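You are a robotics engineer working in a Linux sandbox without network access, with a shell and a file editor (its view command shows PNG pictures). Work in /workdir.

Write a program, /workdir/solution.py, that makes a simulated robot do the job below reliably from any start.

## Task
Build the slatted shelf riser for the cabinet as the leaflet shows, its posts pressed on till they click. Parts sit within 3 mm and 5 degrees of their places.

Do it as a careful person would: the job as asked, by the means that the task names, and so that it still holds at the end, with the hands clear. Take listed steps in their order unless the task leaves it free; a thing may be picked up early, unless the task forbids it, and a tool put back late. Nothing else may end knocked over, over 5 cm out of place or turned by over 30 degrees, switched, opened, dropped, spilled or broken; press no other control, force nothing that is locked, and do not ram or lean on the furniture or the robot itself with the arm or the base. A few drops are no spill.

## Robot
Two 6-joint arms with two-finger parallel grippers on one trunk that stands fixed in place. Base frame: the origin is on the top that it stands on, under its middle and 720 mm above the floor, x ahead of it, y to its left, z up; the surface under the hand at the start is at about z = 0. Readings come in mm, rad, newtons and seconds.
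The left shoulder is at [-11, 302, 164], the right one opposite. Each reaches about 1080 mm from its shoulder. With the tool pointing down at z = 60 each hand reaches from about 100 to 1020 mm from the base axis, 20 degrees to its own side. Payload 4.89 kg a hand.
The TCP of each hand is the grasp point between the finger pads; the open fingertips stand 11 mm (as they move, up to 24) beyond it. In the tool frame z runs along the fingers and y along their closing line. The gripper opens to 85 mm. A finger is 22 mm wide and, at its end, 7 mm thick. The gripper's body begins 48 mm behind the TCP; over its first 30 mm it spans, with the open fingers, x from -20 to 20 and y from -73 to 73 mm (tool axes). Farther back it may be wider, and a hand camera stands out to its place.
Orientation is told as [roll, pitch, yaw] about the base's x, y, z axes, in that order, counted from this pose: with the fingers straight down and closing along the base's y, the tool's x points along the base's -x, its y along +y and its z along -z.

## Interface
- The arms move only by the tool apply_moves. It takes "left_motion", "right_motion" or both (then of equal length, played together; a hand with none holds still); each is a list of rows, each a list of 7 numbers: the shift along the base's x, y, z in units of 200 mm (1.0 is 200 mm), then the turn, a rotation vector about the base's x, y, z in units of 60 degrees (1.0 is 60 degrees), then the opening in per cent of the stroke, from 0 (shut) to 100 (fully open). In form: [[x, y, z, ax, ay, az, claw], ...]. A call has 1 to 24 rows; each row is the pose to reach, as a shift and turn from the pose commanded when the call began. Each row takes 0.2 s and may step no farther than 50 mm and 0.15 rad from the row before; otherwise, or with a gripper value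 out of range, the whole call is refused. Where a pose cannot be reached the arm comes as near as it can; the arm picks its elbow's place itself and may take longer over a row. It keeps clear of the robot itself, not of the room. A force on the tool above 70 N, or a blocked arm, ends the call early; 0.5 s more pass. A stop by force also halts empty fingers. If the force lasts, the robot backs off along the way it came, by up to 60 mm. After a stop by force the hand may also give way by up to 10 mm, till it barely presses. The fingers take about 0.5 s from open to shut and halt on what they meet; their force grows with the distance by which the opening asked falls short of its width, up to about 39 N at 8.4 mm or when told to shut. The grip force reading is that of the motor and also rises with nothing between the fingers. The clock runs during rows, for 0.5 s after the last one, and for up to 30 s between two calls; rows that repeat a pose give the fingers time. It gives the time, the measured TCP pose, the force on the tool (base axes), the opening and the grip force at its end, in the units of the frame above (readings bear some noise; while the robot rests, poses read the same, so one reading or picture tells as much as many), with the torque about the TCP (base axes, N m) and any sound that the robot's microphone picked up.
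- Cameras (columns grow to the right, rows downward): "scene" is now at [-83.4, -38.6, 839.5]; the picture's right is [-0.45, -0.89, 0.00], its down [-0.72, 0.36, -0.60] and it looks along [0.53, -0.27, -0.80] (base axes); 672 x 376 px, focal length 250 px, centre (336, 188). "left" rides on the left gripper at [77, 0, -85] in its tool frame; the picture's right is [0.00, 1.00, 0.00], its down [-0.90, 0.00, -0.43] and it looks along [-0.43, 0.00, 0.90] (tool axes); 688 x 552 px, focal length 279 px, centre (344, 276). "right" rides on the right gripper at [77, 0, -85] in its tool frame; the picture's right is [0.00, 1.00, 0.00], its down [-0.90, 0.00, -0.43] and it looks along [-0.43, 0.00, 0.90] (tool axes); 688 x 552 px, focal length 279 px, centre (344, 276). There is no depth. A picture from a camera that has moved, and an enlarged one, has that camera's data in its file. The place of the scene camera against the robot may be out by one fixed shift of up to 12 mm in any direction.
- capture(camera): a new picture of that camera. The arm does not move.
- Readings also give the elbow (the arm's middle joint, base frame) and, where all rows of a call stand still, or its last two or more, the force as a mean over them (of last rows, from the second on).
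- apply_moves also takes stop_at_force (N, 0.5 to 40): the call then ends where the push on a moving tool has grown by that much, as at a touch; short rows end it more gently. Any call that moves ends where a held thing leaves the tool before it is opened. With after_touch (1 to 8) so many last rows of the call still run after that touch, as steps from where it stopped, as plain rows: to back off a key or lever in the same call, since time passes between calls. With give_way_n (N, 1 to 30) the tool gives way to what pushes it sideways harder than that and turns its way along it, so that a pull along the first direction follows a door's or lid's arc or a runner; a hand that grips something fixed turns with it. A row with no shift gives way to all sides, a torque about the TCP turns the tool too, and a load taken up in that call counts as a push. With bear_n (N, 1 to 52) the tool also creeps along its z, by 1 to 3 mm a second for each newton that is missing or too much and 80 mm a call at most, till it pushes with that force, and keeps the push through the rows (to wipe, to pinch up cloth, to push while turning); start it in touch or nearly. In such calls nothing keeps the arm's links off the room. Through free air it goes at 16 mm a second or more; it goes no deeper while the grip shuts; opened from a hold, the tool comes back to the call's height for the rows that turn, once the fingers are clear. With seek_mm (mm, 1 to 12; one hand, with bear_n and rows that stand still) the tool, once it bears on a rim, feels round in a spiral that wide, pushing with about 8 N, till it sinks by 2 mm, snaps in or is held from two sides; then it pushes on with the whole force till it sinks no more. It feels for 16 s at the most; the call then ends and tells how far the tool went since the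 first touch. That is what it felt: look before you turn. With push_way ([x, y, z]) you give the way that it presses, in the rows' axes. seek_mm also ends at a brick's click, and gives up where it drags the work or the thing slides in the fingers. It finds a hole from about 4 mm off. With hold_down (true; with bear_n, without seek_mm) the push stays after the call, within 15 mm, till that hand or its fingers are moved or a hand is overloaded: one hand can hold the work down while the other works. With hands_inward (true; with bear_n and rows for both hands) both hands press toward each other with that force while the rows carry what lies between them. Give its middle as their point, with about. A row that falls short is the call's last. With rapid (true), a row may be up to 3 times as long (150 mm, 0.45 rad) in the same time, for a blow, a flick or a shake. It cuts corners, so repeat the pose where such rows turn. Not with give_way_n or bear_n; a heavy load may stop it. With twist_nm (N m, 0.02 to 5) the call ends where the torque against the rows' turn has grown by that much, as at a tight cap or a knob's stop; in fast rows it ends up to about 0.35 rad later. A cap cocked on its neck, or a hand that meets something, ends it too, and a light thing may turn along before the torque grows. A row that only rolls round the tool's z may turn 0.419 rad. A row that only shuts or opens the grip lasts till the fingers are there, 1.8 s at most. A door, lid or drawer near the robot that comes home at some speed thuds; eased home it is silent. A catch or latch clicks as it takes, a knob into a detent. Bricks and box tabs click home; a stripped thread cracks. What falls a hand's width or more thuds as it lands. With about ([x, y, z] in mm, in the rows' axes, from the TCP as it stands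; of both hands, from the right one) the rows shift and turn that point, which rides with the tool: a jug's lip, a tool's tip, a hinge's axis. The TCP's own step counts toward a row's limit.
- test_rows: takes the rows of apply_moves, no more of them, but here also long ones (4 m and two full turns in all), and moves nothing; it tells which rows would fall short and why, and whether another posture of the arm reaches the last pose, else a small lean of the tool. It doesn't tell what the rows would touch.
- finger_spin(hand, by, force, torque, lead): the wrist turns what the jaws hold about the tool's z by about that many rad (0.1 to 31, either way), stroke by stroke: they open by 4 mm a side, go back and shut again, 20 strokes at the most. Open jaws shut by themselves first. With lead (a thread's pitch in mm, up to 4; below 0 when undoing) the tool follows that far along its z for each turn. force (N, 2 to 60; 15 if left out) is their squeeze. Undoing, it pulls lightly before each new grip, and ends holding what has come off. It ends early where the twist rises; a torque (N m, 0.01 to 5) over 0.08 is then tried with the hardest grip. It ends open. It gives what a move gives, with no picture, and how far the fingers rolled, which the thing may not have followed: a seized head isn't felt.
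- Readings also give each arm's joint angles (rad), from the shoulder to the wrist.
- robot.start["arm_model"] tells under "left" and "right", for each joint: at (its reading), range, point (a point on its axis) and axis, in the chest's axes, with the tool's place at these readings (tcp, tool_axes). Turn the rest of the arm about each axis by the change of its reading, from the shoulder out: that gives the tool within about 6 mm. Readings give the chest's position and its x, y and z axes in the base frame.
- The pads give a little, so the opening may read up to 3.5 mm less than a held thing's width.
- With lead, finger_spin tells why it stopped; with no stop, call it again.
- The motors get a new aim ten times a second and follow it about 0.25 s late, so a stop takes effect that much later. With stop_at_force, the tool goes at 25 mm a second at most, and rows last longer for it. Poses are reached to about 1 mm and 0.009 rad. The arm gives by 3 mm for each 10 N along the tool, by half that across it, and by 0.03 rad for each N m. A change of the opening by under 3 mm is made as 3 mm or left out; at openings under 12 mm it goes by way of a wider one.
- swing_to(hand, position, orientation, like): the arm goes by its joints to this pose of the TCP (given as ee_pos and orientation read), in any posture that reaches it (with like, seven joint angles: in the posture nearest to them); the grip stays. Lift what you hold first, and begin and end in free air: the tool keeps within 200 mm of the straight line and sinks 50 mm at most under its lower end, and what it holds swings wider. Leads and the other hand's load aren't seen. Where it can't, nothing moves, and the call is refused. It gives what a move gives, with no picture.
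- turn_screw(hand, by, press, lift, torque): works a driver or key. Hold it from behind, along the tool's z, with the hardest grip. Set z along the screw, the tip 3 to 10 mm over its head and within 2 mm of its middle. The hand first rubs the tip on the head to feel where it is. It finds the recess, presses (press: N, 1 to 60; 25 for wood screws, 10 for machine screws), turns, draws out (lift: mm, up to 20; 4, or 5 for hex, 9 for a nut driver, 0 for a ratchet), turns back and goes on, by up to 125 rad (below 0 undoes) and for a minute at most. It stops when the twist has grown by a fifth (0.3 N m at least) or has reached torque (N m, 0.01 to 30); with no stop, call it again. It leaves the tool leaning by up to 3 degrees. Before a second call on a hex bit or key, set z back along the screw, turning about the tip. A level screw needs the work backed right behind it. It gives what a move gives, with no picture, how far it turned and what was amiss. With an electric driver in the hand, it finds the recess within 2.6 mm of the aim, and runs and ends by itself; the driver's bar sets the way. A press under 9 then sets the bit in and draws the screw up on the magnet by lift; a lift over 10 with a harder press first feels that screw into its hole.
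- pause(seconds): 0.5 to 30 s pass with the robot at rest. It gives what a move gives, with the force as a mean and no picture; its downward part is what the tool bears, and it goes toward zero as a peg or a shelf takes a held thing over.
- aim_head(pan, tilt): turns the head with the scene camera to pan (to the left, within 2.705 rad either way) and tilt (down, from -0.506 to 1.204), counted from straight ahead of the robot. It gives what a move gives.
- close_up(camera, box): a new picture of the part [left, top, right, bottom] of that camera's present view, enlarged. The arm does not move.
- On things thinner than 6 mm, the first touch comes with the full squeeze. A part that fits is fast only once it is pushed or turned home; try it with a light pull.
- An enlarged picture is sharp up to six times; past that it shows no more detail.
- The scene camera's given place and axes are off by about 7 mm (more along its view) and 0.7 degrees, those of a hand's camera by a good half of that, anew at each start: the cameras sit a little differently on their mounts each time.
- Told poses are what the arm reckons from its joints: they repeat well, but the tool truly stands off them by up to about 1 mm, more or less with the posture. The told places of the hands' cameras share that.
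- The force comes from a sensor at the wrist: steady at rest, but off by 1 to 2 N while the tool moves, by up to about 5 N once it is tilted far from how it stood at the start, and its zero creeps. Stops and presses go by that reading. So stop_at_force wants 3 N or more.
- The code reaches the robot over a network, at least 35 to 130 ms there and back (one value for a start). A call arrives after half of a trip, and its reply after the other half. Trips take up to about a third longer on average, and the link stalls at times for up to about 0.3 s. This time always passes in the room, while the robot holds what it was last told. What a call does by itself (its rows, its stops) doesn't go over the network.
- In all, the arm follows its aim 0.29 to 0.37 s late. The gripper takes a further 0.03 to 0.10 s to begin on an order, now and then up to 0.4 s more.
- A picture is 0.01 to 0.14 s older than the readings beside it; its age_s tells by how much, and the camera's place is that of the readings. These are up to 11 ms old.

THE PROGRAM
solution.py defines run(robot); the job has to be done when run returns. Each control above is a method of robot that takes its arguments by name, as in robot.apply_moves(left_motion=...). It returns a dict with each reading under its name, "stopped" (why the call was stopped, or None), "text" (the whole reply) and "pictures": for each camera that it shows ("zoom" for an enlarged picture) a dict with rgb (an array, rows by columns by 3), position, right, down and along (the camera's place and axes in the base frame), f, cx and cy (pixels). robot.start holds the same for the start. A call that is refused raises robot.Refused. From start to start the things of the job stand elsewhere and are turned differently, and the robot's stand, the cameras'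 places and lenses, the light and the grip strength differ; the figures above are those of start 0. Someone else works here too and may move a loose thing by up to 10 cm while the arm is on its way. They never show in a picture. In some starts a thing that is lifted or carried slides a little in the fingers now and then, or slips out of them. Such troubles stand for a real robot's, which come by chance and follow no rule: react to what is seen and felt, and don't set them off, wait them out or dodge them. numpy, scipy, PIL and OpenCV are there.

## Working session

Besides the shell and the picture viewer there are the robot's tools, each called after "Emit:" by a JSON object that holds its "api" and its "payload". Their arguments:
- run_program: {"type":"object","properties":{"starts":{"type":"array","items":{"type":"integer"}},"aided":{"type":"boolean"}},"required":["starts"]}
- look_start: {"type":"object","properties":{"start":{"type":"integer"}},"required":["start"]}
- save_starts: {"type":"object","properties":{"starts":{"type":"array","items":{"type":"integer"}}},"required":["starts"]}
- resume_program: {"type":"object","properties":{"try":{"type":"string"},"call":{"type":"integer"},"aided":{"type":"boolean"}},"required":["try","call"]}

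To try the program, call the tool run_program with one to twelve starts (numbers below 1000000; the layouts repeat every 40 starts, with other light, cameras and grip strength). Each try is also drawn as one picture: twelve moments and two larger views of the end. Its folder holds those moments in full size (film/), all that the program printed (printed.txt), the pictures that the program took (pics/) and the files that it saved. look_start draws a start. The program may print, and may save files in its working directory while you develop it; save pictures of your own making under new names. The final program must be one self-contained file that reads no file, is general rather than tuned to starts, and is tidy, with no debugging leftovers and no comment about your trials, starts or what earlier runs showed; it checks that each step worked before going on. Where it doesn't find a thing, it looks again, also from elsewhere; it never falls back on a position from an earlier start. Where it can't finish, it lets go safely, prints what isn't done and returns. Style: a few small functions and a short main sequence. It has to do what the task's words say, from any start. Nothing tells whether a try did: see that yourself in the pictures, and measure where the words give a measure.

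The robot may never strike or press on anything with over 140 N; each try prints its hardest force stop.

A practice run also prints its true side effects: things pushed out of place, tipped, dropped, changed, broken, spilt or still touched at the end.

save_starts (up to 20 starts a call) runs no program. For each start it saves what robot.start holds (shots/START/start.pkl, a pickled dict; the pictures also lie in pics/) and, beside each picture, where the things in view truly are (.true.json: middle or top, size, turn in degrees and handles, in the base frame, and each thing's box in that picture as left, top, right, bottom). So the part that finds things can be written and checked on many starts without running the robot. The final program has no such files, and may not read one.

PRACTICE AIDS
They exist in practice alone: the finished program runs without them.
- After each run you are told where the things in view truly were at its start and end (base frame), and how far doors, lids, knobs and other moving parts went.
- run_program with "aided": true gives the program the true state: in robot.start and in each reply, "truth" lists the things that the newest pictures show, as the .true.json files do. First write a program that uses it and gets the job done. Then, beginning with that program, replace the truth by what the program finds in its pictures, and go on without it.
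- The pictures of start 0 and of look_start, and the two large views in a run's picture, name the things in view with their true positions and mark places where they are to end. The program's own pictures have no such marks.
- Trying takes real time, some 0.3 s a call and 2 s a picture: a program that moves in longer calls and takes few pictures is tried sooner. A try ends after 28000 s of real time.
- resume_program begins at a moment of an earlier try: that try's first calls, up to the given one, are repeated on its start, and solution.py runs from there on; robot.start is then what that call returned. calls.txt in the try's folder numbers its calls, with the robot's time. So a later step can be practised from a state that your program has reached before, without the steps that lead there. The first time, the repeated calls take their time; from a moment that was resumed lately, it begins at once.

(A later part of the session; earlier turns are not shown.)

Emit:
{"api": "run_program", "payload": {"starts": [104,138,127,51,54,55,58,62,66,68,76,77]}}

```text
start 104: the program ran to its end; ended at 318 s after 182 calls; force stops 0; side effects: none; picture: runs/029_start104/film.png
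truly, at the start (base frame, mm): riser frame middle [339.0, -507.0, 19.0], turned -88.0 degrees; side rail middle [243.0, -814.0, 27.0], turned 80.0 degrees; side rail middle [301.0, -920.0, 25.0], turned 110.0 degrees; slat middle [333.0, -137.0, 19.0], turned -1.0 degrees; slat middle [332.0, -184.0, 19.0], turned -1.0 degrees; slat middle [332.0, -231.0, 19.0], turned -1.0 degrees; slat middle [331.0, -278.0, 19.0], turned -1.0 degrees; slat middle [331.0, -325.0, 19.0], turned -1.0 degrees; corner post middle [289.0, -692.0, 54.0], turned -91.0 degrees; corner post middle [288.0, -752.0, 54.0], turned -91.0 degrees; corner post middle [389.0, -694.0, 54.0], turned -91.0 degrees; corner post middle [388.0, -754.0, 54.0], turned -91.0 degrees; parts tray middle [338.0, -783.0, 11.0], turned -91.0 degrees; parts tray middle [332.0, -231.0, 7.0], turned -91.0 degrees; yellow t-shirt middle [182.0, 100.0, 22.0], its own corners (two of the hem, then the upper outer ends) [[131.0, 77.0, 3.0], [186.0, 106.0, 2.0], [214.0, 38.0, 1.0], [138.0, 215.0, 1.0]], the middle of its top edge [227.0, 135.0, 2.0], 22% lying open
truly, at the end (base frame, mm): riser frame middle [364.0, -509.0, 19.0], turned -86.0 degrees; side rail middle [243.0, -814.0, 27.0], turned 80.0 degrees; side rail middle [301.0, -920.0, 25.0], turned 110.0 degrees; slat middle [333.0, -137.0, 19.0], turned -1.0 degrees; slat middle [332.0, -184.0, 19.0], turned -1.0 degrees; slat middle [332.0, -231.0, 19.0], turned -1.0 degrees; slat middle [331.0, -278.0, 19.0], turned -1.0 degrees; slat middle [331.0, -325.0, 19.0], turned -1.0 degrees; corner post middle [289.0, -692.0, 54.0], turned -91.0 degrees; corner post middle [288.0, -752.0, 54.0], turned -91.0 degrees; corner post middle [389.0, -694.0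, 54.0], turned -91.0 degrees; corner post middle [388.0, -754.0, 54.0], turned -91.0 degrees; leaflet middle [616.0, -507.0, 133.0], turned -93.0 degrees; parts tray middle [338.0, -783.0, 11.0], turned -91.0 degrees
Looking again: something is in the fingers' way to the frame.
Looking again: something is in the fingers' way to the frame.
Looking again: something is in the fingers' way to the frame.
Looking again: something is in the fingers' way to the frame.
Looking again: something is in the fingers' way to the frame.
Looking again: something is in the fingers' way to the frame.
Looking again: something is in the fingers' way to the frame.
Looking again: something is in the fingers' way to the frame.
Not finished: the posts could not all be put on. Still to put on: post, post, post, post, rail, rail, slat, slat, slat, slat, slat.

start 138: the program ran to its end; ended at 780 s after 528 calls; force stops 0; side effects: none; picture: runs/029_start138/film.png
truly, at the start (base frame, mm): riser frame middle [304.0, -472.0, 19.0], turned 9.0 degrees; side rail middle [277.0, -781.0, 29.0], turned -92.0 degrees; side rail middle [252.0, -889.0, 26.0], turned 32.0 degrees; slat middle [272.0, -83.0, 19.0], turned 5.0 degrees; slat middle [276.0, -130.0, 19.0], turned 5.0 degrees; slat middle [280.0, -177.0, 19.0], turned 5.0 degrees; slat middle [284.0, -224.0, 19.0], turned 5.0 degrees; slat middle [288.0, -271.0, 19.0], turned 5.0 degrees; corner post middle [232.0, -654.0, 54.0], turned -92.0 degrees; corner post middle [230.0, -714.0, 54.0], turned -92.0 degrees; corner post middle [332.0, -658.0, 54.0], turned -92.0 degrees; corner post middle [330.0, -718.0, 54.0], turned -92.0 degrees; parts tray middle [279.0, -746.0, 11.0], turned -92.0 degrees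; parts tray middle [280.0, -177.0, 7.0], turned -85.0 degrees
truly, at the end (base frame, mm): riser frame middle [355.0, -443.0, 19.0], turned 89.0 degrees; side rail middle [354.0, -553.0, 124.0], turned -91.0 degrees; side rail middle [357.0, -332.0, 124.0], turned 89.0 degrees; slat middle [275.0, -441.0, 141.0], turned 89.0 degrees; slat middle [315.0, -442.0, 141.0], turned 89.0 degrees; slat middle [355.0, -443.0, 141.0], turned 90.0 degrees; slat middle [396.0, -443.0, 141.0], turned 89.0 degrees; slat middle [436.0, -444.0, 141.0], turned 89.0 degrees; corner post middle [271.0, -331.0, 67.0], turned 179.0 degrees; corner post middle [439.0, -555.0, 67.0], turned -91.0 degrees; corner post middle [442.0, -334.0, 67.0], turned -91.0 degrees; corner post middle [268.0, -552.0, 67.0], turned -91.0 degrees; leaflet middle [555.0, -435.0, 133.0], turned -90.0 degrees; parts tray middle [280.0, -177.0, 7.0], turned -85.0 degrees
Looking again: the post slipped out.
The riser is built.

start 127: the program ran to its end; ended at 451 s after 298 calls; force stops 0; side effects: none; picture: runs/029_start127/film.png
truly, at the start (base frame, mm): riser frame middle [235.0, -400.0, 19.0], turned -86.0 degrees; side rail middle [295.0, -710.0, 29.0], turned -95.0 degrees; side rail middle [324.0, -820.0, 22.0], turned -83.0 degrees; slat middle [240.0, -26.0, 19.0], turned 0.0 degrees; slat middle [240.0, -73.0, 19.0], turned 0.0 degrees; slat middle [240.0, -120.0, 19.0], turned 0.0 degrees; slat middle [240.0, -167.0, 19.0], turned 0.0 degrees; slat middle [240.0, -214.0, 19.0], turned 0.0 degrees; corner post middle [190.0, -590.0, 54.0], turned -90.0 degrees; corner post middle [190.0, -650.0, 54.0], turned -90.0 degrees; corner post middle [290.0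, -590.0, 54.0], turned -90.0 degrees; corner post middle [290.0, -650.0, 54.0], turned -90.0 degrees; parts tray middle [240.0, -680.0, 11.0], turned -90.0 degrees; parts tray middle [240.0, -120.0, 7.0], turned -90.0 degrees; leaflet middle [514.0, -376.0, 133.0], turned -91.0 degrees
truly, at the end (base frame, mm): riser frame middle [314.0, -383.0, 19.0], turned -91.0 degrees; side rail middle [311.0, -494.0, 124.0], turned -91.0 degrees; side rail middle [316.0, -273.0, 124.0], turned -91.0 degrees; slat middle [234.0, -381.0, 141.0], turned -91.0 degrees; slat middle [274.0, -383.0, 141.0], turned 89.0 degrees; slat middle [314.0, -384.0, 141.0], turned 89.0 degrees; slat middle [354.0, -385.0, 141.0], turned 89.0 degrees; slat middle [395.0, -385.0, 141.0], turned 89.0 degrees; corner post middle [397.0, -495.0, 67.0], turned -91.0 degrees; corner post middle [402.0, -274.0, 67.0], turned -91.0 degrees; corner post middle [226.0, -492.0, 67.0], turned -92.0 degrees; corner post middle [231.0, -271.0, 67.0], turned -91.0 degrees; leaflet middle [514.0, -376.0, 133.0], turned -91.0 degrees; parts tray middle [240.0, -680.0, 11.0], turned -90.0 degrees
The riser is built.

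start 51: the program ran to its end; ended at 424 s after 305 calls; force stops 0; side effects: none; picture: runs/029_start51/film.png
truly, at the start (base frame, mm): riser frame middle [338.0, -529.0, 19.0], turned -8.0 degrees; side rail middle [347.0, -863.0, 29.0], turned 82.0 degrees; side rail middle [311.0, -919.0, 29.0], turned -88.0 degrees; slat middle [306.0, -173.0, 19.0], turned 0.0 degrees; slat middle [306.0, -220.0, 19.0], turned 0.0 degrees; slat middle [306.0, -267.0, 19.0], turned 0.0 degrees; slat middle [306.0, -314.0, 19.0], turned 0.0 degrees; slat middle [306.0, -361.0, 19.0], turned 0.0 degrees; corner post middle [255.0, -741.0, 54.0], turned -88.0 degrees; corner post middle [257.0, -801.0, 54.0], turned -88.0 degrees; corner post middle [354.0, -737.0, 54.0], turned -88.0 degrees; corner post middle [357.0, -797.0, 54.0], turned -88.0 degrees; parts tray middle [308.0, -829.0, 11.0], turned -88.0 degrees; yellow t-shirt middle [182.0, 50.0, 22.0], its own corners (two of the hem, then the upper outer ends) [[131.0, 27.0, 3.0], [186.0, 56.0, 2.0], [214.0, -12.0, 1.0], [138.0, 165.0, 1.0]], the middle of its top edge [227.0, 85.0, 2.0], 22% lying open; parts tray middle [306.0, -267.0, 7.0], turned -90.0 degrees
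truly, at the end (base frame, mm): riser frame middle [386.0, -578.0, 19.0], turned -8.0 degrees; side rail middle [495.0, -593.0, 124.0], turned 172.0 degrees; side rail middle [276.0, -563.0, 124.0], turned -8.0 degrees; slat middle [397.0, -499.0, 141.0], turned -8.0 degrees; slat middle [391.0, -539.0, 141.0], turned -8.0 degrees; slat middle [385.0, -579.0, 141.0], turned -8.0 degrees; slat middle [381.0, -618.0, 141.0], turned -8.0 degrees; slat middle [374.0, -658.0, 141.0], turned -8.0 degrees; corner post middle [507.0, -508.0, 67.0], turned -98.0 degrees; corner post middle [288.0, -477.0, 67.0], turned -98.0 degrees; leaflet middle [619.0, -627.0, 133.0], turned -90.0 degrees; parts tray middle [308.0, -829.0, 11.0], turned -88.0 degrees
The riser is built.

start 54: the program ran to its end; ended at 442 s after 307 calls; force stops 0; side effects: none; picture: runs/029_start54/film.png
truly, at the start (base frame, mm): riser frame middle [340.0, -550.0, 19.0], turned -90.0 degrees; side rail middle [316.0, -869.0, 29.0], turned -93.0 degrees; side rail middle [276.0, -994.0, 19.0], turned 87.0 degrees; slat middle [349.0, -159.0, 19.0], turned -4.0 degrees; slat middle [346.0, -206.0, 19.0], turned -4.0 degrees; slat middle [342.0, -252.0, 19.0], turned -4.0 degrees; slat middle [339.0, -299.0, 19.0], turned -4.0 degrees; slat middle [336.0, -346.0, 19.0], turned -4.0 degrees; corner post middle [272.0, -742.0, 54.0], turned -93.0 degrees; corner post middle [270.0, -802.0, 54.0], turned -93.0 degrees; corner post middle [372.0, -747.0, 54.0], turned -93.0 degrees; corner post middle [369.0, -807.0, 54.0], turned -93.0 degrees; leaflet middle [604.0, -670.0, 133.0], turned -92.0 degrees; parts tray middle [342.0, -252.0, 7.0], turned -94.0 degrees
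truly, at the end (base frame, mm): riser frame middle [379.0, -559.0, 19.0], turned -89.0 degrees; side rail middle [380.0, -670.0, 124.0], turned -89.0 degrees; side rail middle [378.0, -449.0, 124.0], turned -89.0 degrees; slat middle [299.0, -561.0, 141.0], turned -90.0 degrees; slat middle [339.0, -559.0, 141.0], turned -89.0 degrees; slat middle [380.0, -559.0, 141.0], turned -89.0 degrees; slat middle [419.0, -559.0, 141.0], turned -89.0 degrees; slat middle [459.0, -558.0, 141.0], turned -89.0 degrees; corner post middle [466.0, -669.0, 67.0], turned -89.0 degrees; corner post middle [463.0, -448.0, 67.0], turned -89.0 degrees; corner post middle [295.0, -671.0, 67.0], turned -89.0 degrees; leaflet middle [604.0, -670.0, 133.0], turned -92.0 degrees; parts tray middle [318.0, -834.0, 11.0], turned -93.0 degrees
truly, parts that move: spice box left front ear turns from 90 (shut) to 0 (open) degrees: -0 at the start, -0 to -0 on the way, -0 at the end; spice box left back ear turns from 90 (shut) to 0 (open) degrees: 0 at the start, 0 to 0 on the way, 0 at the end; spice box left side turns from 90 (shut) to 0 (open) degrees: -0 at the start, -0 to -0 on the way, -0 at the end
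The riser is built.

start 55: the program ran to its end; ended at 447 s after 286 calls; force stops 0; side effects: none; picture: runs/029_start55/film.png
truly, at the start (base frame, mm): riser frame middle [340.0, -450.0, 19.0], turned -90.0 degrees; side rail middle [340.0, -765.0, 29.0], turned -90.0 degrees; side rail middle [405.0, -891.0, 22.0], turned 92.0 degrees; slat middle [323.0, -60.0, 19.0], turned -6.0 degrees; slat middle [318.0, -106.0, 19.0], turned -6.0 degrees; slat middle [314.0, -153.0, 19.0], turned -6.0 degrees; slat middle [309.0, -200.0, 19.0], turned -6.0 degrees; slat middle [305.0, -247.0, 19.0], turned -6.0 degrees; corner post middle [290.0, -640.0, 54.0], turned -90.0 degrees; corner post middle [290.0, -700.0, 54.0], turned -90.0 degrees; corner post middle [390.0, -640.0, 54.0], turned -90.0 degrees; corner post middle [390.0, -700.0, 54.0], turned -90.0 degrees; parts tray middle [314.0, -153.0, 7.0], turned -96.0 degrees; parts tray middle [340.0, -730.0, 11.0], turned -90.0 degrees; yellow t-shirt middle [182.0, 150.0, 22.0], its own corners (two of the hem, then the upper outer ends) [[131.0, 127.0, 3.0], [186.0, 156.0, 2.0], [214.0, 88.0, 1.0], [138.0, 265.0, 1.0]], the middle of its top edge [227.0, 185.0, 2.0], 22% lying open
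truly, at the end (base frame, mm): riser frame middle [389.0, -458.0, 19.0], turned -89.0 degrees; side rail middle [391.0, -569.0, 124.0], turned -89.0 degrees; side rail middle [388.0, -348.0, 124.0], turned 91.0 degrees; slat middle [310.0, -459.0, 141.0], turned -89.0 degrees; slat middle [350.0, -459.0, 141.0], turned -89.0 degrees; slat middle [390.0, -458.0, 141.0], turned -89.0 degrees; slat middle [430.0, -458.0, 141.0], turned -89.0 degrees; slat middle [470.0, -457.0, 141.0], turned -89.0 degrees; corner post middle [477.0, -567.0, 67.0], turned -89.0 degrees; corner post middle [473.0, -346.0, 67.0], turned -89.0 degrees; corner post middle [306.0, -570.0, 67.0], turned -89.0 degrees; corner post middle [302.0, -349.0, 67.0], turned -89.0 degrees; leaflet middle [616.0, -506.0, 133.0], turned -86.0 degrees; parts tray middle [340.0, -730.0, 11.0], turned -90.0 degrees; yellow t-shirt middle [182.0, 150.0, 22.0], its own corners (two of the hem, then the upper outer ends) [[131.0, 127.0, 3.0], [186.0, 156.0, 2.0], [214.0, 88.0, 1.0], [138.0, 265.0, 1.0]], the middle of its top edge [227.0, 185.0, 2.0], 22% lying open
truly, parts that move: spice box front wall turns from 90 (shut) to 0 (open) degrees: -0 at the start, -0 to -0 on the way, -0 at the end; spice box inner wall turns from 90 (shut) to 0 (open) degrees: 0 at the start, 0 to 0 on the way, 0 at the end; spice box back wall turns from 90 (shut) to 0 (open) degrees: -0 at the start, -0 to -0 on the way, -0 at the end; spice box lid turns from 90 (shut) to 0 (open) degrees: 0 at the start, 0 to 0 on the way, 0 at the end; spice box left back ear turns from 90 (shut) to 0 (open) degrees: 0 at the start, 0 to 0 on the way, 0 at the end
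The riser is built.

start 58: the program ran to its end; ended at 589 s after 404 calls; force stops 0; side effects: none; picture: runs/029_start58/film.png
truly, at the start (base frame, mm): riser frame middle [304.0, -471.0, 19.0], turned 9.0 degrees; side rail middle [277.0, -781.0, 29.0], turned -92.0 degrees; side rail middle [252.0, -889.0, 26.0], turned 32.0 degrees; slat middle [272.0, -83.0, 19.0], turned 5.0 degrees; slat middle [276.0, -130.0, 19.0], turned 5.0 degrees; slat middle [280.0, -177.0, 19.0], turned 5.0 degrees; slat middle [284.0, -224.0, 19.0], turned 5.0 degrees; slat middle [288.0, -271.0, 19.0], turned 5.0 degrees; corner post middle [232.0, -654.0, 54.0], turned -92.0 degrees; corner post middle [230.0, -714.0, 54.0], turned -92.0 degrees; corner post middle [332.0, -658.0, 54.0], turned -92.0 degrees; corner post middle [330.0, -718.0, 54.0], turned -92.0 degrees; parts tray middle [279.0, -746.0, 11.0], turned -92.0 degrees; parts tray middle [280.0, -177.0, 7.0], turned -85.0 degrees; leaflet middle [555.0, -435.0, 133.0], turned -90.0 degrees
truly, at the end (base frame, mm): riser frame middle [353.0, -454.0, 19.0], turned 89.0 degrees; side rail middle [351.0, -564.0, 124.0], turned -91.0 degrees; side rail middle [356.0, -343.0, 124.0], turned 89.0 degrees; slat middle [273.0, -453.0, 141.0], turned 89.0 degrees; slat middle [313.0, -453.0, 141.0], turned 89.0 degrees; slat middle [353.0, -454.0, 141.0], turned 89.0 degrees; slat middle [393.0, -455.0, 141.0], turned 89.0 degrees; slat middle [433.0, -456.0, 141.0], turned 88.0 degrees; corner post middle [436.0, -566.0, 67.0], turned -91.0 degrees; corner post middle [441.0, -345.0, 67.0], turned -91.0 degrees; corner post middle [265.0, -562.0, 67.0], turned -91.0 degrees; corner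 post middle [270.0, -341.0, 67.0], turned -91.0 degrees; leaflet middle [555.0, -435.0, 133.0], turned -90.0 degrees; parts tray middle [280.0, -177.0, 7.0], turned -85.0 degrees
The riser is built.

start 62: the program ran to its end; ended at 523 s after 345 calls; force stops 0; side effects: none; picture: runs/029_start62/film.png
truly, at the start (base frame, mm): riser frame middle [331.0, -446.0, 19.0], turned -92.0 degrees; side rail middle [330.0, -719.0, 26.0], turned 176.0 degrees; side rail middle [337.0, -893.0, 22.0], turned -94.0 degrees; slat middle [329.0, -71.0, 19.0], turned -2.0 degrees; slat middle [328.0, -118.0, 19.0], turned -2.0 degrees; slat middle [326.0, -165.0, 19.0], turned -2.0 degrees; slat middle [324.0, -212.0, 19.0], turned -2.0 degrees; slat middle [323.0, -259.0, 19.0], turned -2.0 degrees; corner post middle [290.0, -640.0, 54.0], turned -90.0 degrees; corner post middle [290.0, -700.0, 54.0], turned -90.0 degrees; corner post middle [390.0, -640.0, 54.0], turned -90.0 degrees; corner post middle [390.0, -700.0, 54.0], turned -90.0 degrees; parts tray middle [326.0, -165.0, 7.0], turned -92.0 degrees; parts tray middle [340.0, -730.0, 11.0], turned -90.0 degrees; leaflet middle [613.0, -466.0, 133.0], turned -87.0 degrees; yellow t-shirt middle [182.0, 150.0, 22.0], its own corners (two of the hem, then the upper outer ends) [[131.0, 127.0, 3.0], [186.0, 156.0, 2.0], [214.0, 88.0, 1.0], [138.0, 265.0, 1.0]], the middle of its top edge [227.0, 185.0, 2.0], 22% lying open
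truly, at the end (base frame, mm): riser frame middle [393.0, -450.0, 19.0], turned -91.0 degrees; side rail middle [396.0, -340.0, 124.0], turned 89.0 degrees; side rail middle [391.0, -561.0, 124.0], turned -91.0 degrees; slat middle [313.0, -449.0, 141.0], turned 89.0 degrees; slat middle [353.0, -451.0, 141.0], turned 89.0 degrees; slat middle [394.0, -451.0, 141.0], turned 89.0 degrees; slat middle [434.0, -452.0, 141.0], turned 89.0 degrees; slat middle [474.0, -453.0, 141.0], turned 89.0 degrees; corner post middle [476.0, -563.0, 67.0], turned -91.0 degrees; corner post middle [481.0, -342.0, 67.0], turned -91.0 degrees; corner post middle [305.0, -559.0, 67.0], turned -91.0 degrees; leaflet middle [613.0, -466.0, 133.0], turned -87.0 degrees; parts tray middle [326.0, -165.0, 7.0], turned -92.0 degrees; yellow t-shirt middle [182.0, 150.0, 22.0], its own corners (two of the hem, then the upper outer ends) [[131.0, 127.0, 3.0], [186.0, 156.0, 2.0], [214.0, 88.0, 1.0], [138.0, 265.0, 1.0]], the middle of its top edge [227.0, 185.0, 2.0], 22% lying open
truly, parts that move: spice box left front ear turns from 90 (shut) to 0 (open) degrees: -0 at the start, -0 to -0 on the way, -0 at the end; spice box left side turns from 90 (shut) to 0 (open) degrees: -0 at the start, -0 to -0 on the way, -0 at the end; spice box left back ear turns from 90 (shut) to 0 (open) degrees: 0 at the start, 0 to 0 on the way, 0 at the end
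Looking again: the rail slipped out.
The riser is built.

start 66: the program ran to its end; ended at 468 s after 296 calls; force stops 0; side effects: none; picture: runs/029_start66/film.png
truly, at the start (base frame, mm): riser frame middle [332.0, -450.0, 19.0], turned -83.0 degrees; side rail middle [272.0, -733.0, 14.0], turned -91.0 degrees; side rail middle [425.0, -867.0, 22.0], turned 91.0 degrees; slat middle [324.0, -58.0, 19.0], turned 2.0 degrees; slat middle [325.0, -105.0, 19.0], turned 2.0 degrees; slat middle [327.0, -152.0, 19.0], turned 2.0 degrees; slat middle [328.0, -199.0, 19.0], turned 2.0 degrees; slat middle [330.0, -246.0, 19.0], turned 2.0 degrees; corner post middle [266.0, -644.0, 54.0], turned -89.0 degrees; corner post middle [265.0, -699.0, 55.0], turned -70.0 degrees; corner post middle [366.0, -642.0, 54.0], turned -89.0 degrees; corner post middle [367.0, -702.0, 54.0], turned -89.0 degrees; parts tray middle [318.0, -733.0, 11.0], turned -89.0 degrees; parts tray middle [327.0, -152.0, 7.0], turned -88.0 degrees; yellow t-shirt middle [182.0, 150.0, 22.0], its own corners (two of the hem, then the upper outer ends) [[131.0, 127.0, 3.0], [186.0, 156.0, 2.0], [214.0, 88.0, 1.0], [138.0, 265.0, 1.0]], the middle of its top edge [227.0, 185.0, 2.0], 22% lying open
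truly, at the end (base frame, mm): riser frame middle [395.0, -439.0, 19.0], turned -83.0 degrees; side rail middle [409.0, -549.0, 124.0], turned -83.0 degrees; side rail middle [382.0, -329.0, 124.0], turned -83.0 degrees; slat middle [317.0, -450.0, 141.0], turned -83.0 degrees; slat middle [356.0, -444.0, 141.0], turned -83.0 degrees; slat middle [396.0, -439.0, 141.0], turned -83.0 degrees; slat middle [436.0, -434.0, 141.0], turned -83.0 degrees; slat middle [475.0, -429.0, 141.0], turned -83.0 degrees; corner post middle [493.0, -539.0, 67.0], turned -83.0 degrees; corner post middle [467.0, -319.0, 67.0], turned -83.0 degrees; corner post middle [324.0, -559.0, 67.0], turned -83.0 degrees; leaflet middle [619.0, -428.0, 133.0], turned -86.0 degrees; parts tray middle [318.0, -733.0, 11.0], turned -89.0 degrees; yellow t-shirt middle [182.0, 150.0, 22.0], its own corners (two of the hem, then the upper outer ends) [[131.0, 127.0, 3.0], [186.0, 156.0, 2.0], [214.0, 88.0, 1.0], [138.0, 265.0, 1.0]], the middle of its top edge [227.0, 185.0, 2.0], 22% lying open
truly, parts that move: spice box left side turns from 90 (shut) to 0 (open) degrees: -0 at the start, -0 to -0 on the way, -0 at the end
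Looking again: the fingers did not shut on the frame.
The riser is built.

start 68: the program ran to its end; ended at 455 s after 313 calls; force stops 0; side effects: none; picture: runs/029_start68/film.png
truly, at the start (base frame, mm): riser frame middle [338.0, -448.0, 19.0], turned -91.0 degrees; side rail middle [330.0, -765.0, 29.0], turned -86.0 degrees; side rail middle [322.0, -898.0, 13.0], turned 110.0 degrees; slat middle [310.0, -78.0, 19.0], turned 1.0 degrees; slat middle [311.0, -125.0, 19.0], turned 1.0 degrees; slat middle [313.0, -172.0, 19.0], turned 1.0 degrees; slat middle [314.0, -219.0, 19.0], turned 1.0 degrees; slat middle [315.0, -266.0, 19.0], turned 1.0 degrees; corner post middle [271.0, -644.0, 54.0], turned -86.0 degrees; corner post middle [275.0, -704.0, 54.0], turned -86.0 degrees; corner post middle [370.0, -637.0, 54.0], turned -86.0 degrees; corner post middle [375.0, -697.0, 54.0], turned -86.0 degrees; parts tray middle [313.0, -172.0, 7.0], turned -89.0 degrees; parts tray middle [327.0, -730.0, 11.0], turned -86.0 degrees; yellow t-shirt middle [182.0, 150.0, 22.0], its own corners (two of the hem, then the upper outer ends) [[131.0, 127.0, 3.0], [186.0, 156.0, 2.0], [214.0, 88.0, 1.0], [138.0, 265.0, 1.0]], the middle of its top edge [227.0, 185.0, 2.0], 22% lying open
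truly, at the end (base frame, mm): riser frame middle [393.0, -449.0, 19.0], turned -90.0 degrees; side rail middle [393.0, -560.0, 124.0], turned -90.0 degrees; side rail middle [394.0, -339.0, 124.0], turned -90.0 degrees; slat middle [314.0, -450.0, 141.0], turned 90.0 degrees; slat middle [354.0, -449.0, 141.0], turned 90.0 degrees; slat middle [394.0, -449.0, 141.0], turned -90.0 degrees; slat middle [434.0, -450.0, 141.0], turned 90.0 degrees; slat middle [474.0, -449.0, 141.0], turned 90.0 degrees; corner post middle [478.0, -560.0, 67.0], turned -90.0 degrees; corner post middle [479.0, -339.0, 67.0], turned -90.0 degrees; corner post middle [307.0, -559.0, 67.0], turned -90.0 degrees; corner post middle [308.0, -338.0, 67.0], turned -90.0 degrees; leaflet middle [607.0, -386.0, 133.0], turned -92.0 degrees; parts tray middle [313.0, -172.0, 7.0], turned -89.0 degrees; yellow t-shirt middle [182.0, 150.0, 22.0], its own corners (two of the hem, then the upper outer ends) [[131.0, 127.0, 3.0], [186.0, 156.0, 2.0], [214.0, 88.0, 1.0], [138.0, 265.0, 1.0]], the middle of its top edge [227.0, 185.0, 2.0], 22% lying open
The riser is built.

start 76: the program ran to its end; ended at 416 s after 292 calls; force stops 0; side effects: none; picture: runs/029_start76/film.png
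truly, at the start (base frame, mm): riser frame middle [360.0, -394.0, 19.0], turned 178.0 degrees; side rail middle [303.0, -712.0, 29.0], turned -96.0 degrees; side rail middle [322.0, -818.0, 24.0], turned -66.0 degrees; slat middle [322.0, -38.0, 19.0], turned 4.0 degrees; slat middle [325.0, -85.0, 19.0], turned 4.0 degrees; slat middle [329.0, -132.0, 19.0], turned 4.0 degrees; slat middle [332.0, -179.0, 19.0], turned 4.0 degrees; slat middle [336.0, -226.0, 19.0], turned 4.0 degrees; corner post middle [266.0, -582.0, 54.0], turned -96.0 degrees; corner post middle [260.0, -642.0, 54.0], turned -96.0 degrees; corner post middle [365.0, -592.0, 54.0], turned -96.0 degrees; corner post middle [359.0, -652.0, 54.0], turned -96.0 degrees; parts tray middle [306.0, -677.0, 11.0], turned -96.0 degrees; parts tray middle [329.0, -132.0, 7.0], turned -86.0 degrees
truly, at the end (base frame, mm): riser frame middle [387.0, -425.0, 19.0], turned 178.0 degrees; side rail middle [497.0, -430.0, 124.0], turned -2.0 degrees; side rail middle [276.0, -421.0, 124.0], turned -2.0 degrees; slat middle [390.0, -346.0, 141.0], turned -2.0 degrees; slat middle [389.0, -385.0, 141.0], turned -2.0 degrees; slat middle [387.0, -426.0, 141.0], turned -2.0 degrees; slat middle [385.0, -466.0, 141.0], turned -2.0 degrees; slat middle [383.0, -506.0, 141.0], turned -2.0 degrees; corner post middle [501.0, -344.0, 67.0], turned -92.0 degrees; corner post middle [273.0, -506.0, 67.0], turned -92.0 degrees; corner post middle [280.0, -335.0, 67.0], turned -92.0 degrees; leaflet middle [616.0, -410.0, 133.0], turned -94.0 degrees; parts tray middle [306.0, -677.0, 11.0], turned -96.0 degrees; yellow t-shirt middle [182.0, 200.0, 22.0], its own corners (two of the hem, then the upper outer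 ends) [[131.0, 177.0, 3.0], [186.0, 206.0, 2.0], [214.0, 138.0, 1.0], [138.0, 315.0, 1.0]], the middle of its top edge [227.0, 235.0, 2.0], 22% lying open
The riser is built.

start 77: the program ran to its end; ended at 514 s after 327 calls; force stops 0; side effects: none; picture: runs/029_start77/film.png
truly, at the start (base frame, mm): riser frame middle [340.0, -450.0, 19.0], turned -90.0 degrees; side rail middle [332.0, -742.0, 14.0], turned -77.0 degrees; side rail middle [407.0, -876.0, 21.0], turned 97.0 degrees; slat middle [342.0, -85.0, 19.0], turned -2.0 degrees; slat middle [341.0, -132.0, 19.0], turned -2.0 degrees; slat middle [339.0, -179.0, 19.0], turned -2.0 degrees; slat middle [338.0, -226.0, 19.0], turned -2.0 degrees; slat middle [336.0, -273.0, 19.0], turned -2.0 degrees; corner post middle [280.0, -657.0, 54.0], turned -83.0 degrees; corner post middle [287.0, -716.0, 54.0], turned -80.0 degrees; corner post middle [379.0, -645.0, 54.0], turned -83.0 degrees; corner post middle [386.0, -704.0, 54.0], turned -83.0 degrees; parts tray middle [339.0, -179.0, 7.0], turned -92.0 degrees; leaflet middle [628.0, -460.0, 133.0], turned -90.0 degrees; yellow t-shirt middle [182.0, 150.0, 22.0], its own corners (two of the hem, then the upper outer ends) [[131.0, 127.0, 3.0], [186.0, 156.0, 2.0], [214.0, 88.0, 1.0], [138.0, 265.0, 1.0]], the middle of its top edge [227.0, 185.0, 2.0], 22% lying open; parts tray middle [340.0, -740.0, 11.0], turned -83.0 degrees
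truly, at the end (base frame, mm): riser frame middle [390.0, -459.0, 19.0], turned -89.0 degrees; side rail middle [392.0, -569.0, 124.0], turned -89.0 degrees; side rail middle [388.0, -348.0, 124.0], turned -89.0 degrees; slat middle [310.0, -459.0, 141.0], turned -89.0 degrees; slat middle [351.0, -460.0, 141.0], turned -89.0 degrees; slat middle [430.0, -458.0, 141.0], turned -89.0 degrees; slat middle [390.0, -459.0, 141.0], turned -89.0 degrees; slat middle [470.0, -457.0, 141.0], turned -89.0 degrees; corner post middle [477.0, -568.0, 67.0], turned -89.0 degrees; corner post middle [473.0, -347.0, 67.0], turned -89.0 degrees; corner post middle [306.0, -571.0, 67.0], turned -89.0 degrees; corner post middle [302.0, -350.0, 67.0], turned -89.0 degrees; leaflet middle [628.0, -460.0, 133.0], turned -90.0 degrees; parts tray middle [340.0, -740.0, 11.0], turned -83.0 degrees; yellow t-shirt middle [182.0, 150.0, 22.0], its own corners (two of the hem, then the upper outer ends) [[131.0, 127.0, 3.0], [186.0, 156.0, 2.0], [214.0, 88.0, 1.0], [138.0, 265.0, 1.0]], the middle of its top edge [227.0, 185.0, 2.0], 22% lying open
truly, parts that move: spice box left lid wing turns from 90 (shut) to 0 (open) degrees: 0 at the start, 0 to 0 on the way, 0 at the end
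Looking again: the slat slipped out.
The riser is built.
```

```bash
cd /workdir; head -60 runs/029_start104/log.txt | cut -c1-200; grep -n "learn_camera" -A8 arm.py | head -30
```

```text
told mount [72.4 -0.05 -75.9]
  l t=3.3/7 to [420. 300. 350. 0. 0. 0.] e [-0.4 -0.3 0.4 0. 0. 0.] F [0.1 -0.6 0.] gap 85.1 
  r t=5.4/12 to [340. -850. 320. 0. 8. 0.] e [-0.1 0.4 -0.3 0.1 0.1 -0.] F [-0.1 -0.5 0.2] gap 85.1 
  r t=8.2/18 to [340. -640. 320. 0. 8. 0.] e [-0.9 -0.8 0.2 -0.3 0.1 0.] F [0.4 -0.3 0.2] gap 85.1 
  r t=11.3/24 to [340. -430. 320. 0. 8. 0.] e [0.1 -0.3 0.3 0. -0.1 0.] F [-0.3 -0.6 0.3] gap 85.1 
  r t=14.3/31 to [340. -200. 320. 0. 8. 0.] e [0.1 -0.1 0.1 -0.4 0.1 0.2] F [-0.4 -0.4 0.2] gap 85.1 
frame 0.43 [349.22 -515.28 -0.05 91.32 0.01 0.]
frame 0.14 [601.49 -612.6 -0.04 77.18 0. -0.]
  r t=23.8/62 to [374.2 -515.3 245. 90. 0. 0.] e [-0.5 -0.2 -0.1 -0.1 0.5 -0.1] F [0.2 0.7 -0.1] gap 85.1 
  r t=28.5/70 to [374.2 -515.3 245. 0. 0. 0.] e [-0.1 -0.3 0.2 -0.2 0.2 0.] F [0.1 0. 0.4] gap 85.1 
  r t=33.1/78 to [374.2 -515.3 245. -90. 0. 0.] e [0.1 -0.5 0. -0. 0.4 0.1] F [0.3 -0.1 0.1] gap 85.1 
frame 0.6 [349.79 -515.6 -0.09 91.15 0. 0.]
frame 0.72 [349.92 -515.74 -0.25 91.49 0.01 -0.01]
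mount [-7.28 10.13 -15.62 0.07 -0.01 -0.26]
fixed [array([624., -706., 0.]), array([342., -240., 0.]), array([348., -790., 0.])] [[40. 225. 141.]]
loose post[398,-763,53,-1,0,0](0.68,0.4) post[298,-761,53,0,0,0](0.6,0.6) post[399,-703,53,90,0,0](0.67,0.5) post[299,-701,53,1,0,0](0.64,0.5) slat[344,-146,19,-1,0,1](0.97,0.0) slat[343,-193,19,179,0
slide: radius 202.0 202.0 margin 25.0 -> 235.0 235.0 11.0 0.0 [32. 16. 0.]
slide by 1 [438. -624. 43. 1. -0. -0.] [470. -608. 43. 1. -0. -0.]
  r t=62.2/236 to [438.2 -624. 97.8 1.5 -0. -0.] e [-0.2 -0.3 0.8 0.2 -0. -0.] F [-0.4 0.1 1.] gap 32.4 
  r t=65.5/244 to [438.3 -624. 42.8 1.5 -0. -0.] e [-0.1 1. -0.7 -0.1 0.3 -0.] F [0. 0.9 0.5] gap 32.4 {'stop_at_force': 6} 
  r t=67.1/249 to [438.2 -623. 42.1 1.5 0.3 -0.1] e [-0.6 0.6 -0.4 0.2 -0.2 -0.3] F [-1.1 2.9 0.2] gap 15.2 
  r t=69.5/257 to [446.3 -620. 42.8 1.5 -0. -0.] e [0.7 -0.9 0.6 -0.2 -0.1 0.2] F [-0.7 -0.2 -1.] gap 14.7 
  r t=71.1/262 to [454.3 -616. 42.8 1.5 -0. -0.] e [-0.2 0.7 -0.5 -0.1 0. 0.7] F [-2.1 0.3 0.2] gap 15.2 
  r t=72.6/266 to [462.3 -612. 42.8 1.5 -0. -0.] e [0.2 -0.9 0.7 -0.2 0.1 0.2] F [-0.9 -1.6 0.1] gap 15.2 
  r t=74.2/270 to [470.3 -608. 42.8 1.5 -0. -0.] e [-0.7 0.1 -0.7 0.2 -0.1 0.1] F [-1.8 -0.8 0.4] gap 15.6 
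  r t=76.6/274 to [469.6 -607.9 42.1 1.6 -0.1 0.2] e [0.6 -0.4 0.2 0.1 0. -1.] F [-0.2 -0.2 0.] gap 32.0 
  r t=79.5/280 to [406.1 -549.7 245. 0. 0. 0.] e [-0.1 0.1 0.3 0.3 0. 0.] F [0.4 -0.5 0.5] gap 32.0 
  r t=81.9/285 to [406.1 -449.7 245. 0. 0. 0.] e [0.1 -0.1 -0.2 -0.4 0. 0.] F [0. -0.2 -0.1] gap 32.0 
frame 0.32 [372.17 -496.28 0.79 95.1 -0. -0.01]
frame 0.74 [373.9 -515.07 0.6 95.09 0. -0.01]
slide: radius 219.0 219.0 margin 23.0 -> 235.0 235.0 23.0 0.0 [16. 0. 0.]
slide by 1 [469. -618. 44. 5. -0. -0.] [485. -618. 44. 5. -0. -0.]
  r t=88.3/300 to [468.9 -617.5 98.6 5.1 -0. -0.] e [0.1 0.8 0.2 0. 0. 0.] F [0.1 -0.1 0.2] gap 32.0 
  r t=91.3/307 to [468.9 -617.5 43.6 5.1 -0. -0.] e [0. -0.2 12.9 0. 0. 0.] F [0. 0.4 1.1] gap 32.0 {'stop_at_force': 6} {'stopped': 'touch'}
FAILED something is in the fingers' way to the frame
  r t=92.7/311 to [468.9 -617.8 56.5 5.1 0. 0.] e [0. 0. 0. 0. 0. -0.1] F [0.1 0.5 0.6] gap 32.0 
  r t=95.6/317 to [468.9 -617.8 245. 5. 0. 0.] e [-0.5 0.5 -0.3 0. 0. 0.1] F [-0.2 -0.4 -0.2] gap 32.0 
  r t=99.3/323 to [340. -850. 320. 0. 8. 0.] e [0.3 -0.5 0.2 -0.1 0.2 -0.1] F [-0.5 -0.1 -0.1] gap 85.1 
  r t=102.1/329 to [340. -640. 320. 0. 8. 0.] e [0.3 0.5 -0.2 -0.1 0.2 -0.1] F [-0.5 -0.3 0.1] gap 85.1 
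  r t=105.2/336 to [340. -430. 320. 0. 8. 0.] e [-0.1 -0.5 0. 0. -0.2 0.3] F [-0.4 -0.6 0.4] gap 85.1 
  r t=108.2/342 to [340. -200. 320. 0. 8. 0.] e [0.3 -0. -0.1 -0. -0.1 -0.1] F [-0.5 -0.1 0.5] gap 85.1 
frame 0.86 [373.94 -515.48 -0.41 94.99 -0.01 -0.02]
fixed [array([624., -706., 0.]), array([342., -242., 0.]), array([348., -788., 0.])] [[40. 225. 141.]]
loose post[398,-763,52,-1,0,0](0.75,0.6) post[299,-761,52,-2,0,0](0.74,0.8) post[399,-703,52,89,0,0](0.73,0.7) post[299,-701,52,1,0,0](0.74,0.8) slat[344,-146,19,-1,0,2](0.99,0.0) slat[343,-193,18,179
slide: radius 219.0 219.0 margin 18.0 -> 235.0 235.0 19.0 0.0 [16. 0. 0.]
slide by 1 [469. -618. 43. 5. -0. 0.] [485. -618. 43. 5. -0. 0.]
  r t=120.1/369 to [468.7 -618.1 97.6 5. -0. 0.] e [-0.4 0.2 -0.1 -0.2 -0.1 0.1] F [-0.1 -0.3 0.3] gap 32.4 
  r t=123.1/375 to [468.7 -618.1 42.6 5. -0. 0.] e [-0. 0.2 13.6 -0.2 -0.1 0.1] F [0. -0.3 -0.1] gap 32.4 {'stop_at_force': 6} {'stopped': 'touch'}
FAILED something is in the fingers' way to the frame
  r t=124.4/378 to [468.7 -618. 56.2 5.1 -0.1 -0.2] e [0. 0.1 0.1 0. -0. 0.] F [-0.1 -0.1 0.1] gap 32.4 
  r t=127.3/384 to [468.6 -617.7 245. 5.1 -0.1 -0.2] e [0.2 -0.2 -0.1 0.1 0.3 -0.] F [-0.1 -0.5 -0.3] gap 32.4 
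  r t=131.0/390 to [340. -850. 320. 0. 8. 0.] e [0.4 -0.1 0.4 -0.3 0.2 0.] F [-0.7 0. 0.5] gap 85.1 
  r t=133.8/396 to [340. -640. 320. 0. 8. 0.] e [-0.7 -0.1 0. 0. -0.2 0.] F [-1. -0.9 0.8] gap 85.1 
  r t=136.9/402 to [340. -430. 320. 0. 8. 0.] e [-0. 0.1 -0.4 -0.2 0.2 0.] F [-0.9 -1. 0.8] gap 85.1 
  r t=139.9/408 to [340. -200. 320. 0. 8. 0.] e [0.1 -0.3 0.1 -0. 0. 0.1] F [-0.5 -0.5 0.] gap 85.1 
frame 0.87 [374.1 -516.09 -0.51 94.83 0. -0.01]
fixed [array([624., -706., 0.]), array([342., -242., 0.]), array([348., -790., 0.])] [[40. 225. 141.]]
loose post[398,-763,52,-1,0,0](0.74,0.7) post[299,-761,52,-1,0,0](0.74,0.8) post[399,-703,52,89,0,0](0.71,0.8) post[299,-701,52,2,0,0](0.9,0.8) slat[344,-146,18,-1,0,2](0.98,0.0) slat[343,-193,18,179,
slide: radius 220.0 220.0 margin 19.0 -> 236.0 236.0 18.0 0.0 [16. 0. 0.]
slide by 1 [469. -619. 43. 5. -0. -0.] [485. -619. 43. 5. -0. -0.]
158:    def learn_camera(self):
159-        """Notes the camera's lens, and its place on the tool where that is not the usual one."""
160-        self.lens = self.capture()
161-        if norm(to_twist(inv(self.T) @ self.lens.tool)) > 2.5:
162-            View.mount = inv(self.T) @ self.lens.told
163-        log("told mount", View.mount[:3, 3])  #dev
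164-
165-    def look(self, at=None):
166-        """A picture of the hand's camera, whole or enlarged around a point, which also sets the tool's pose right."""
```

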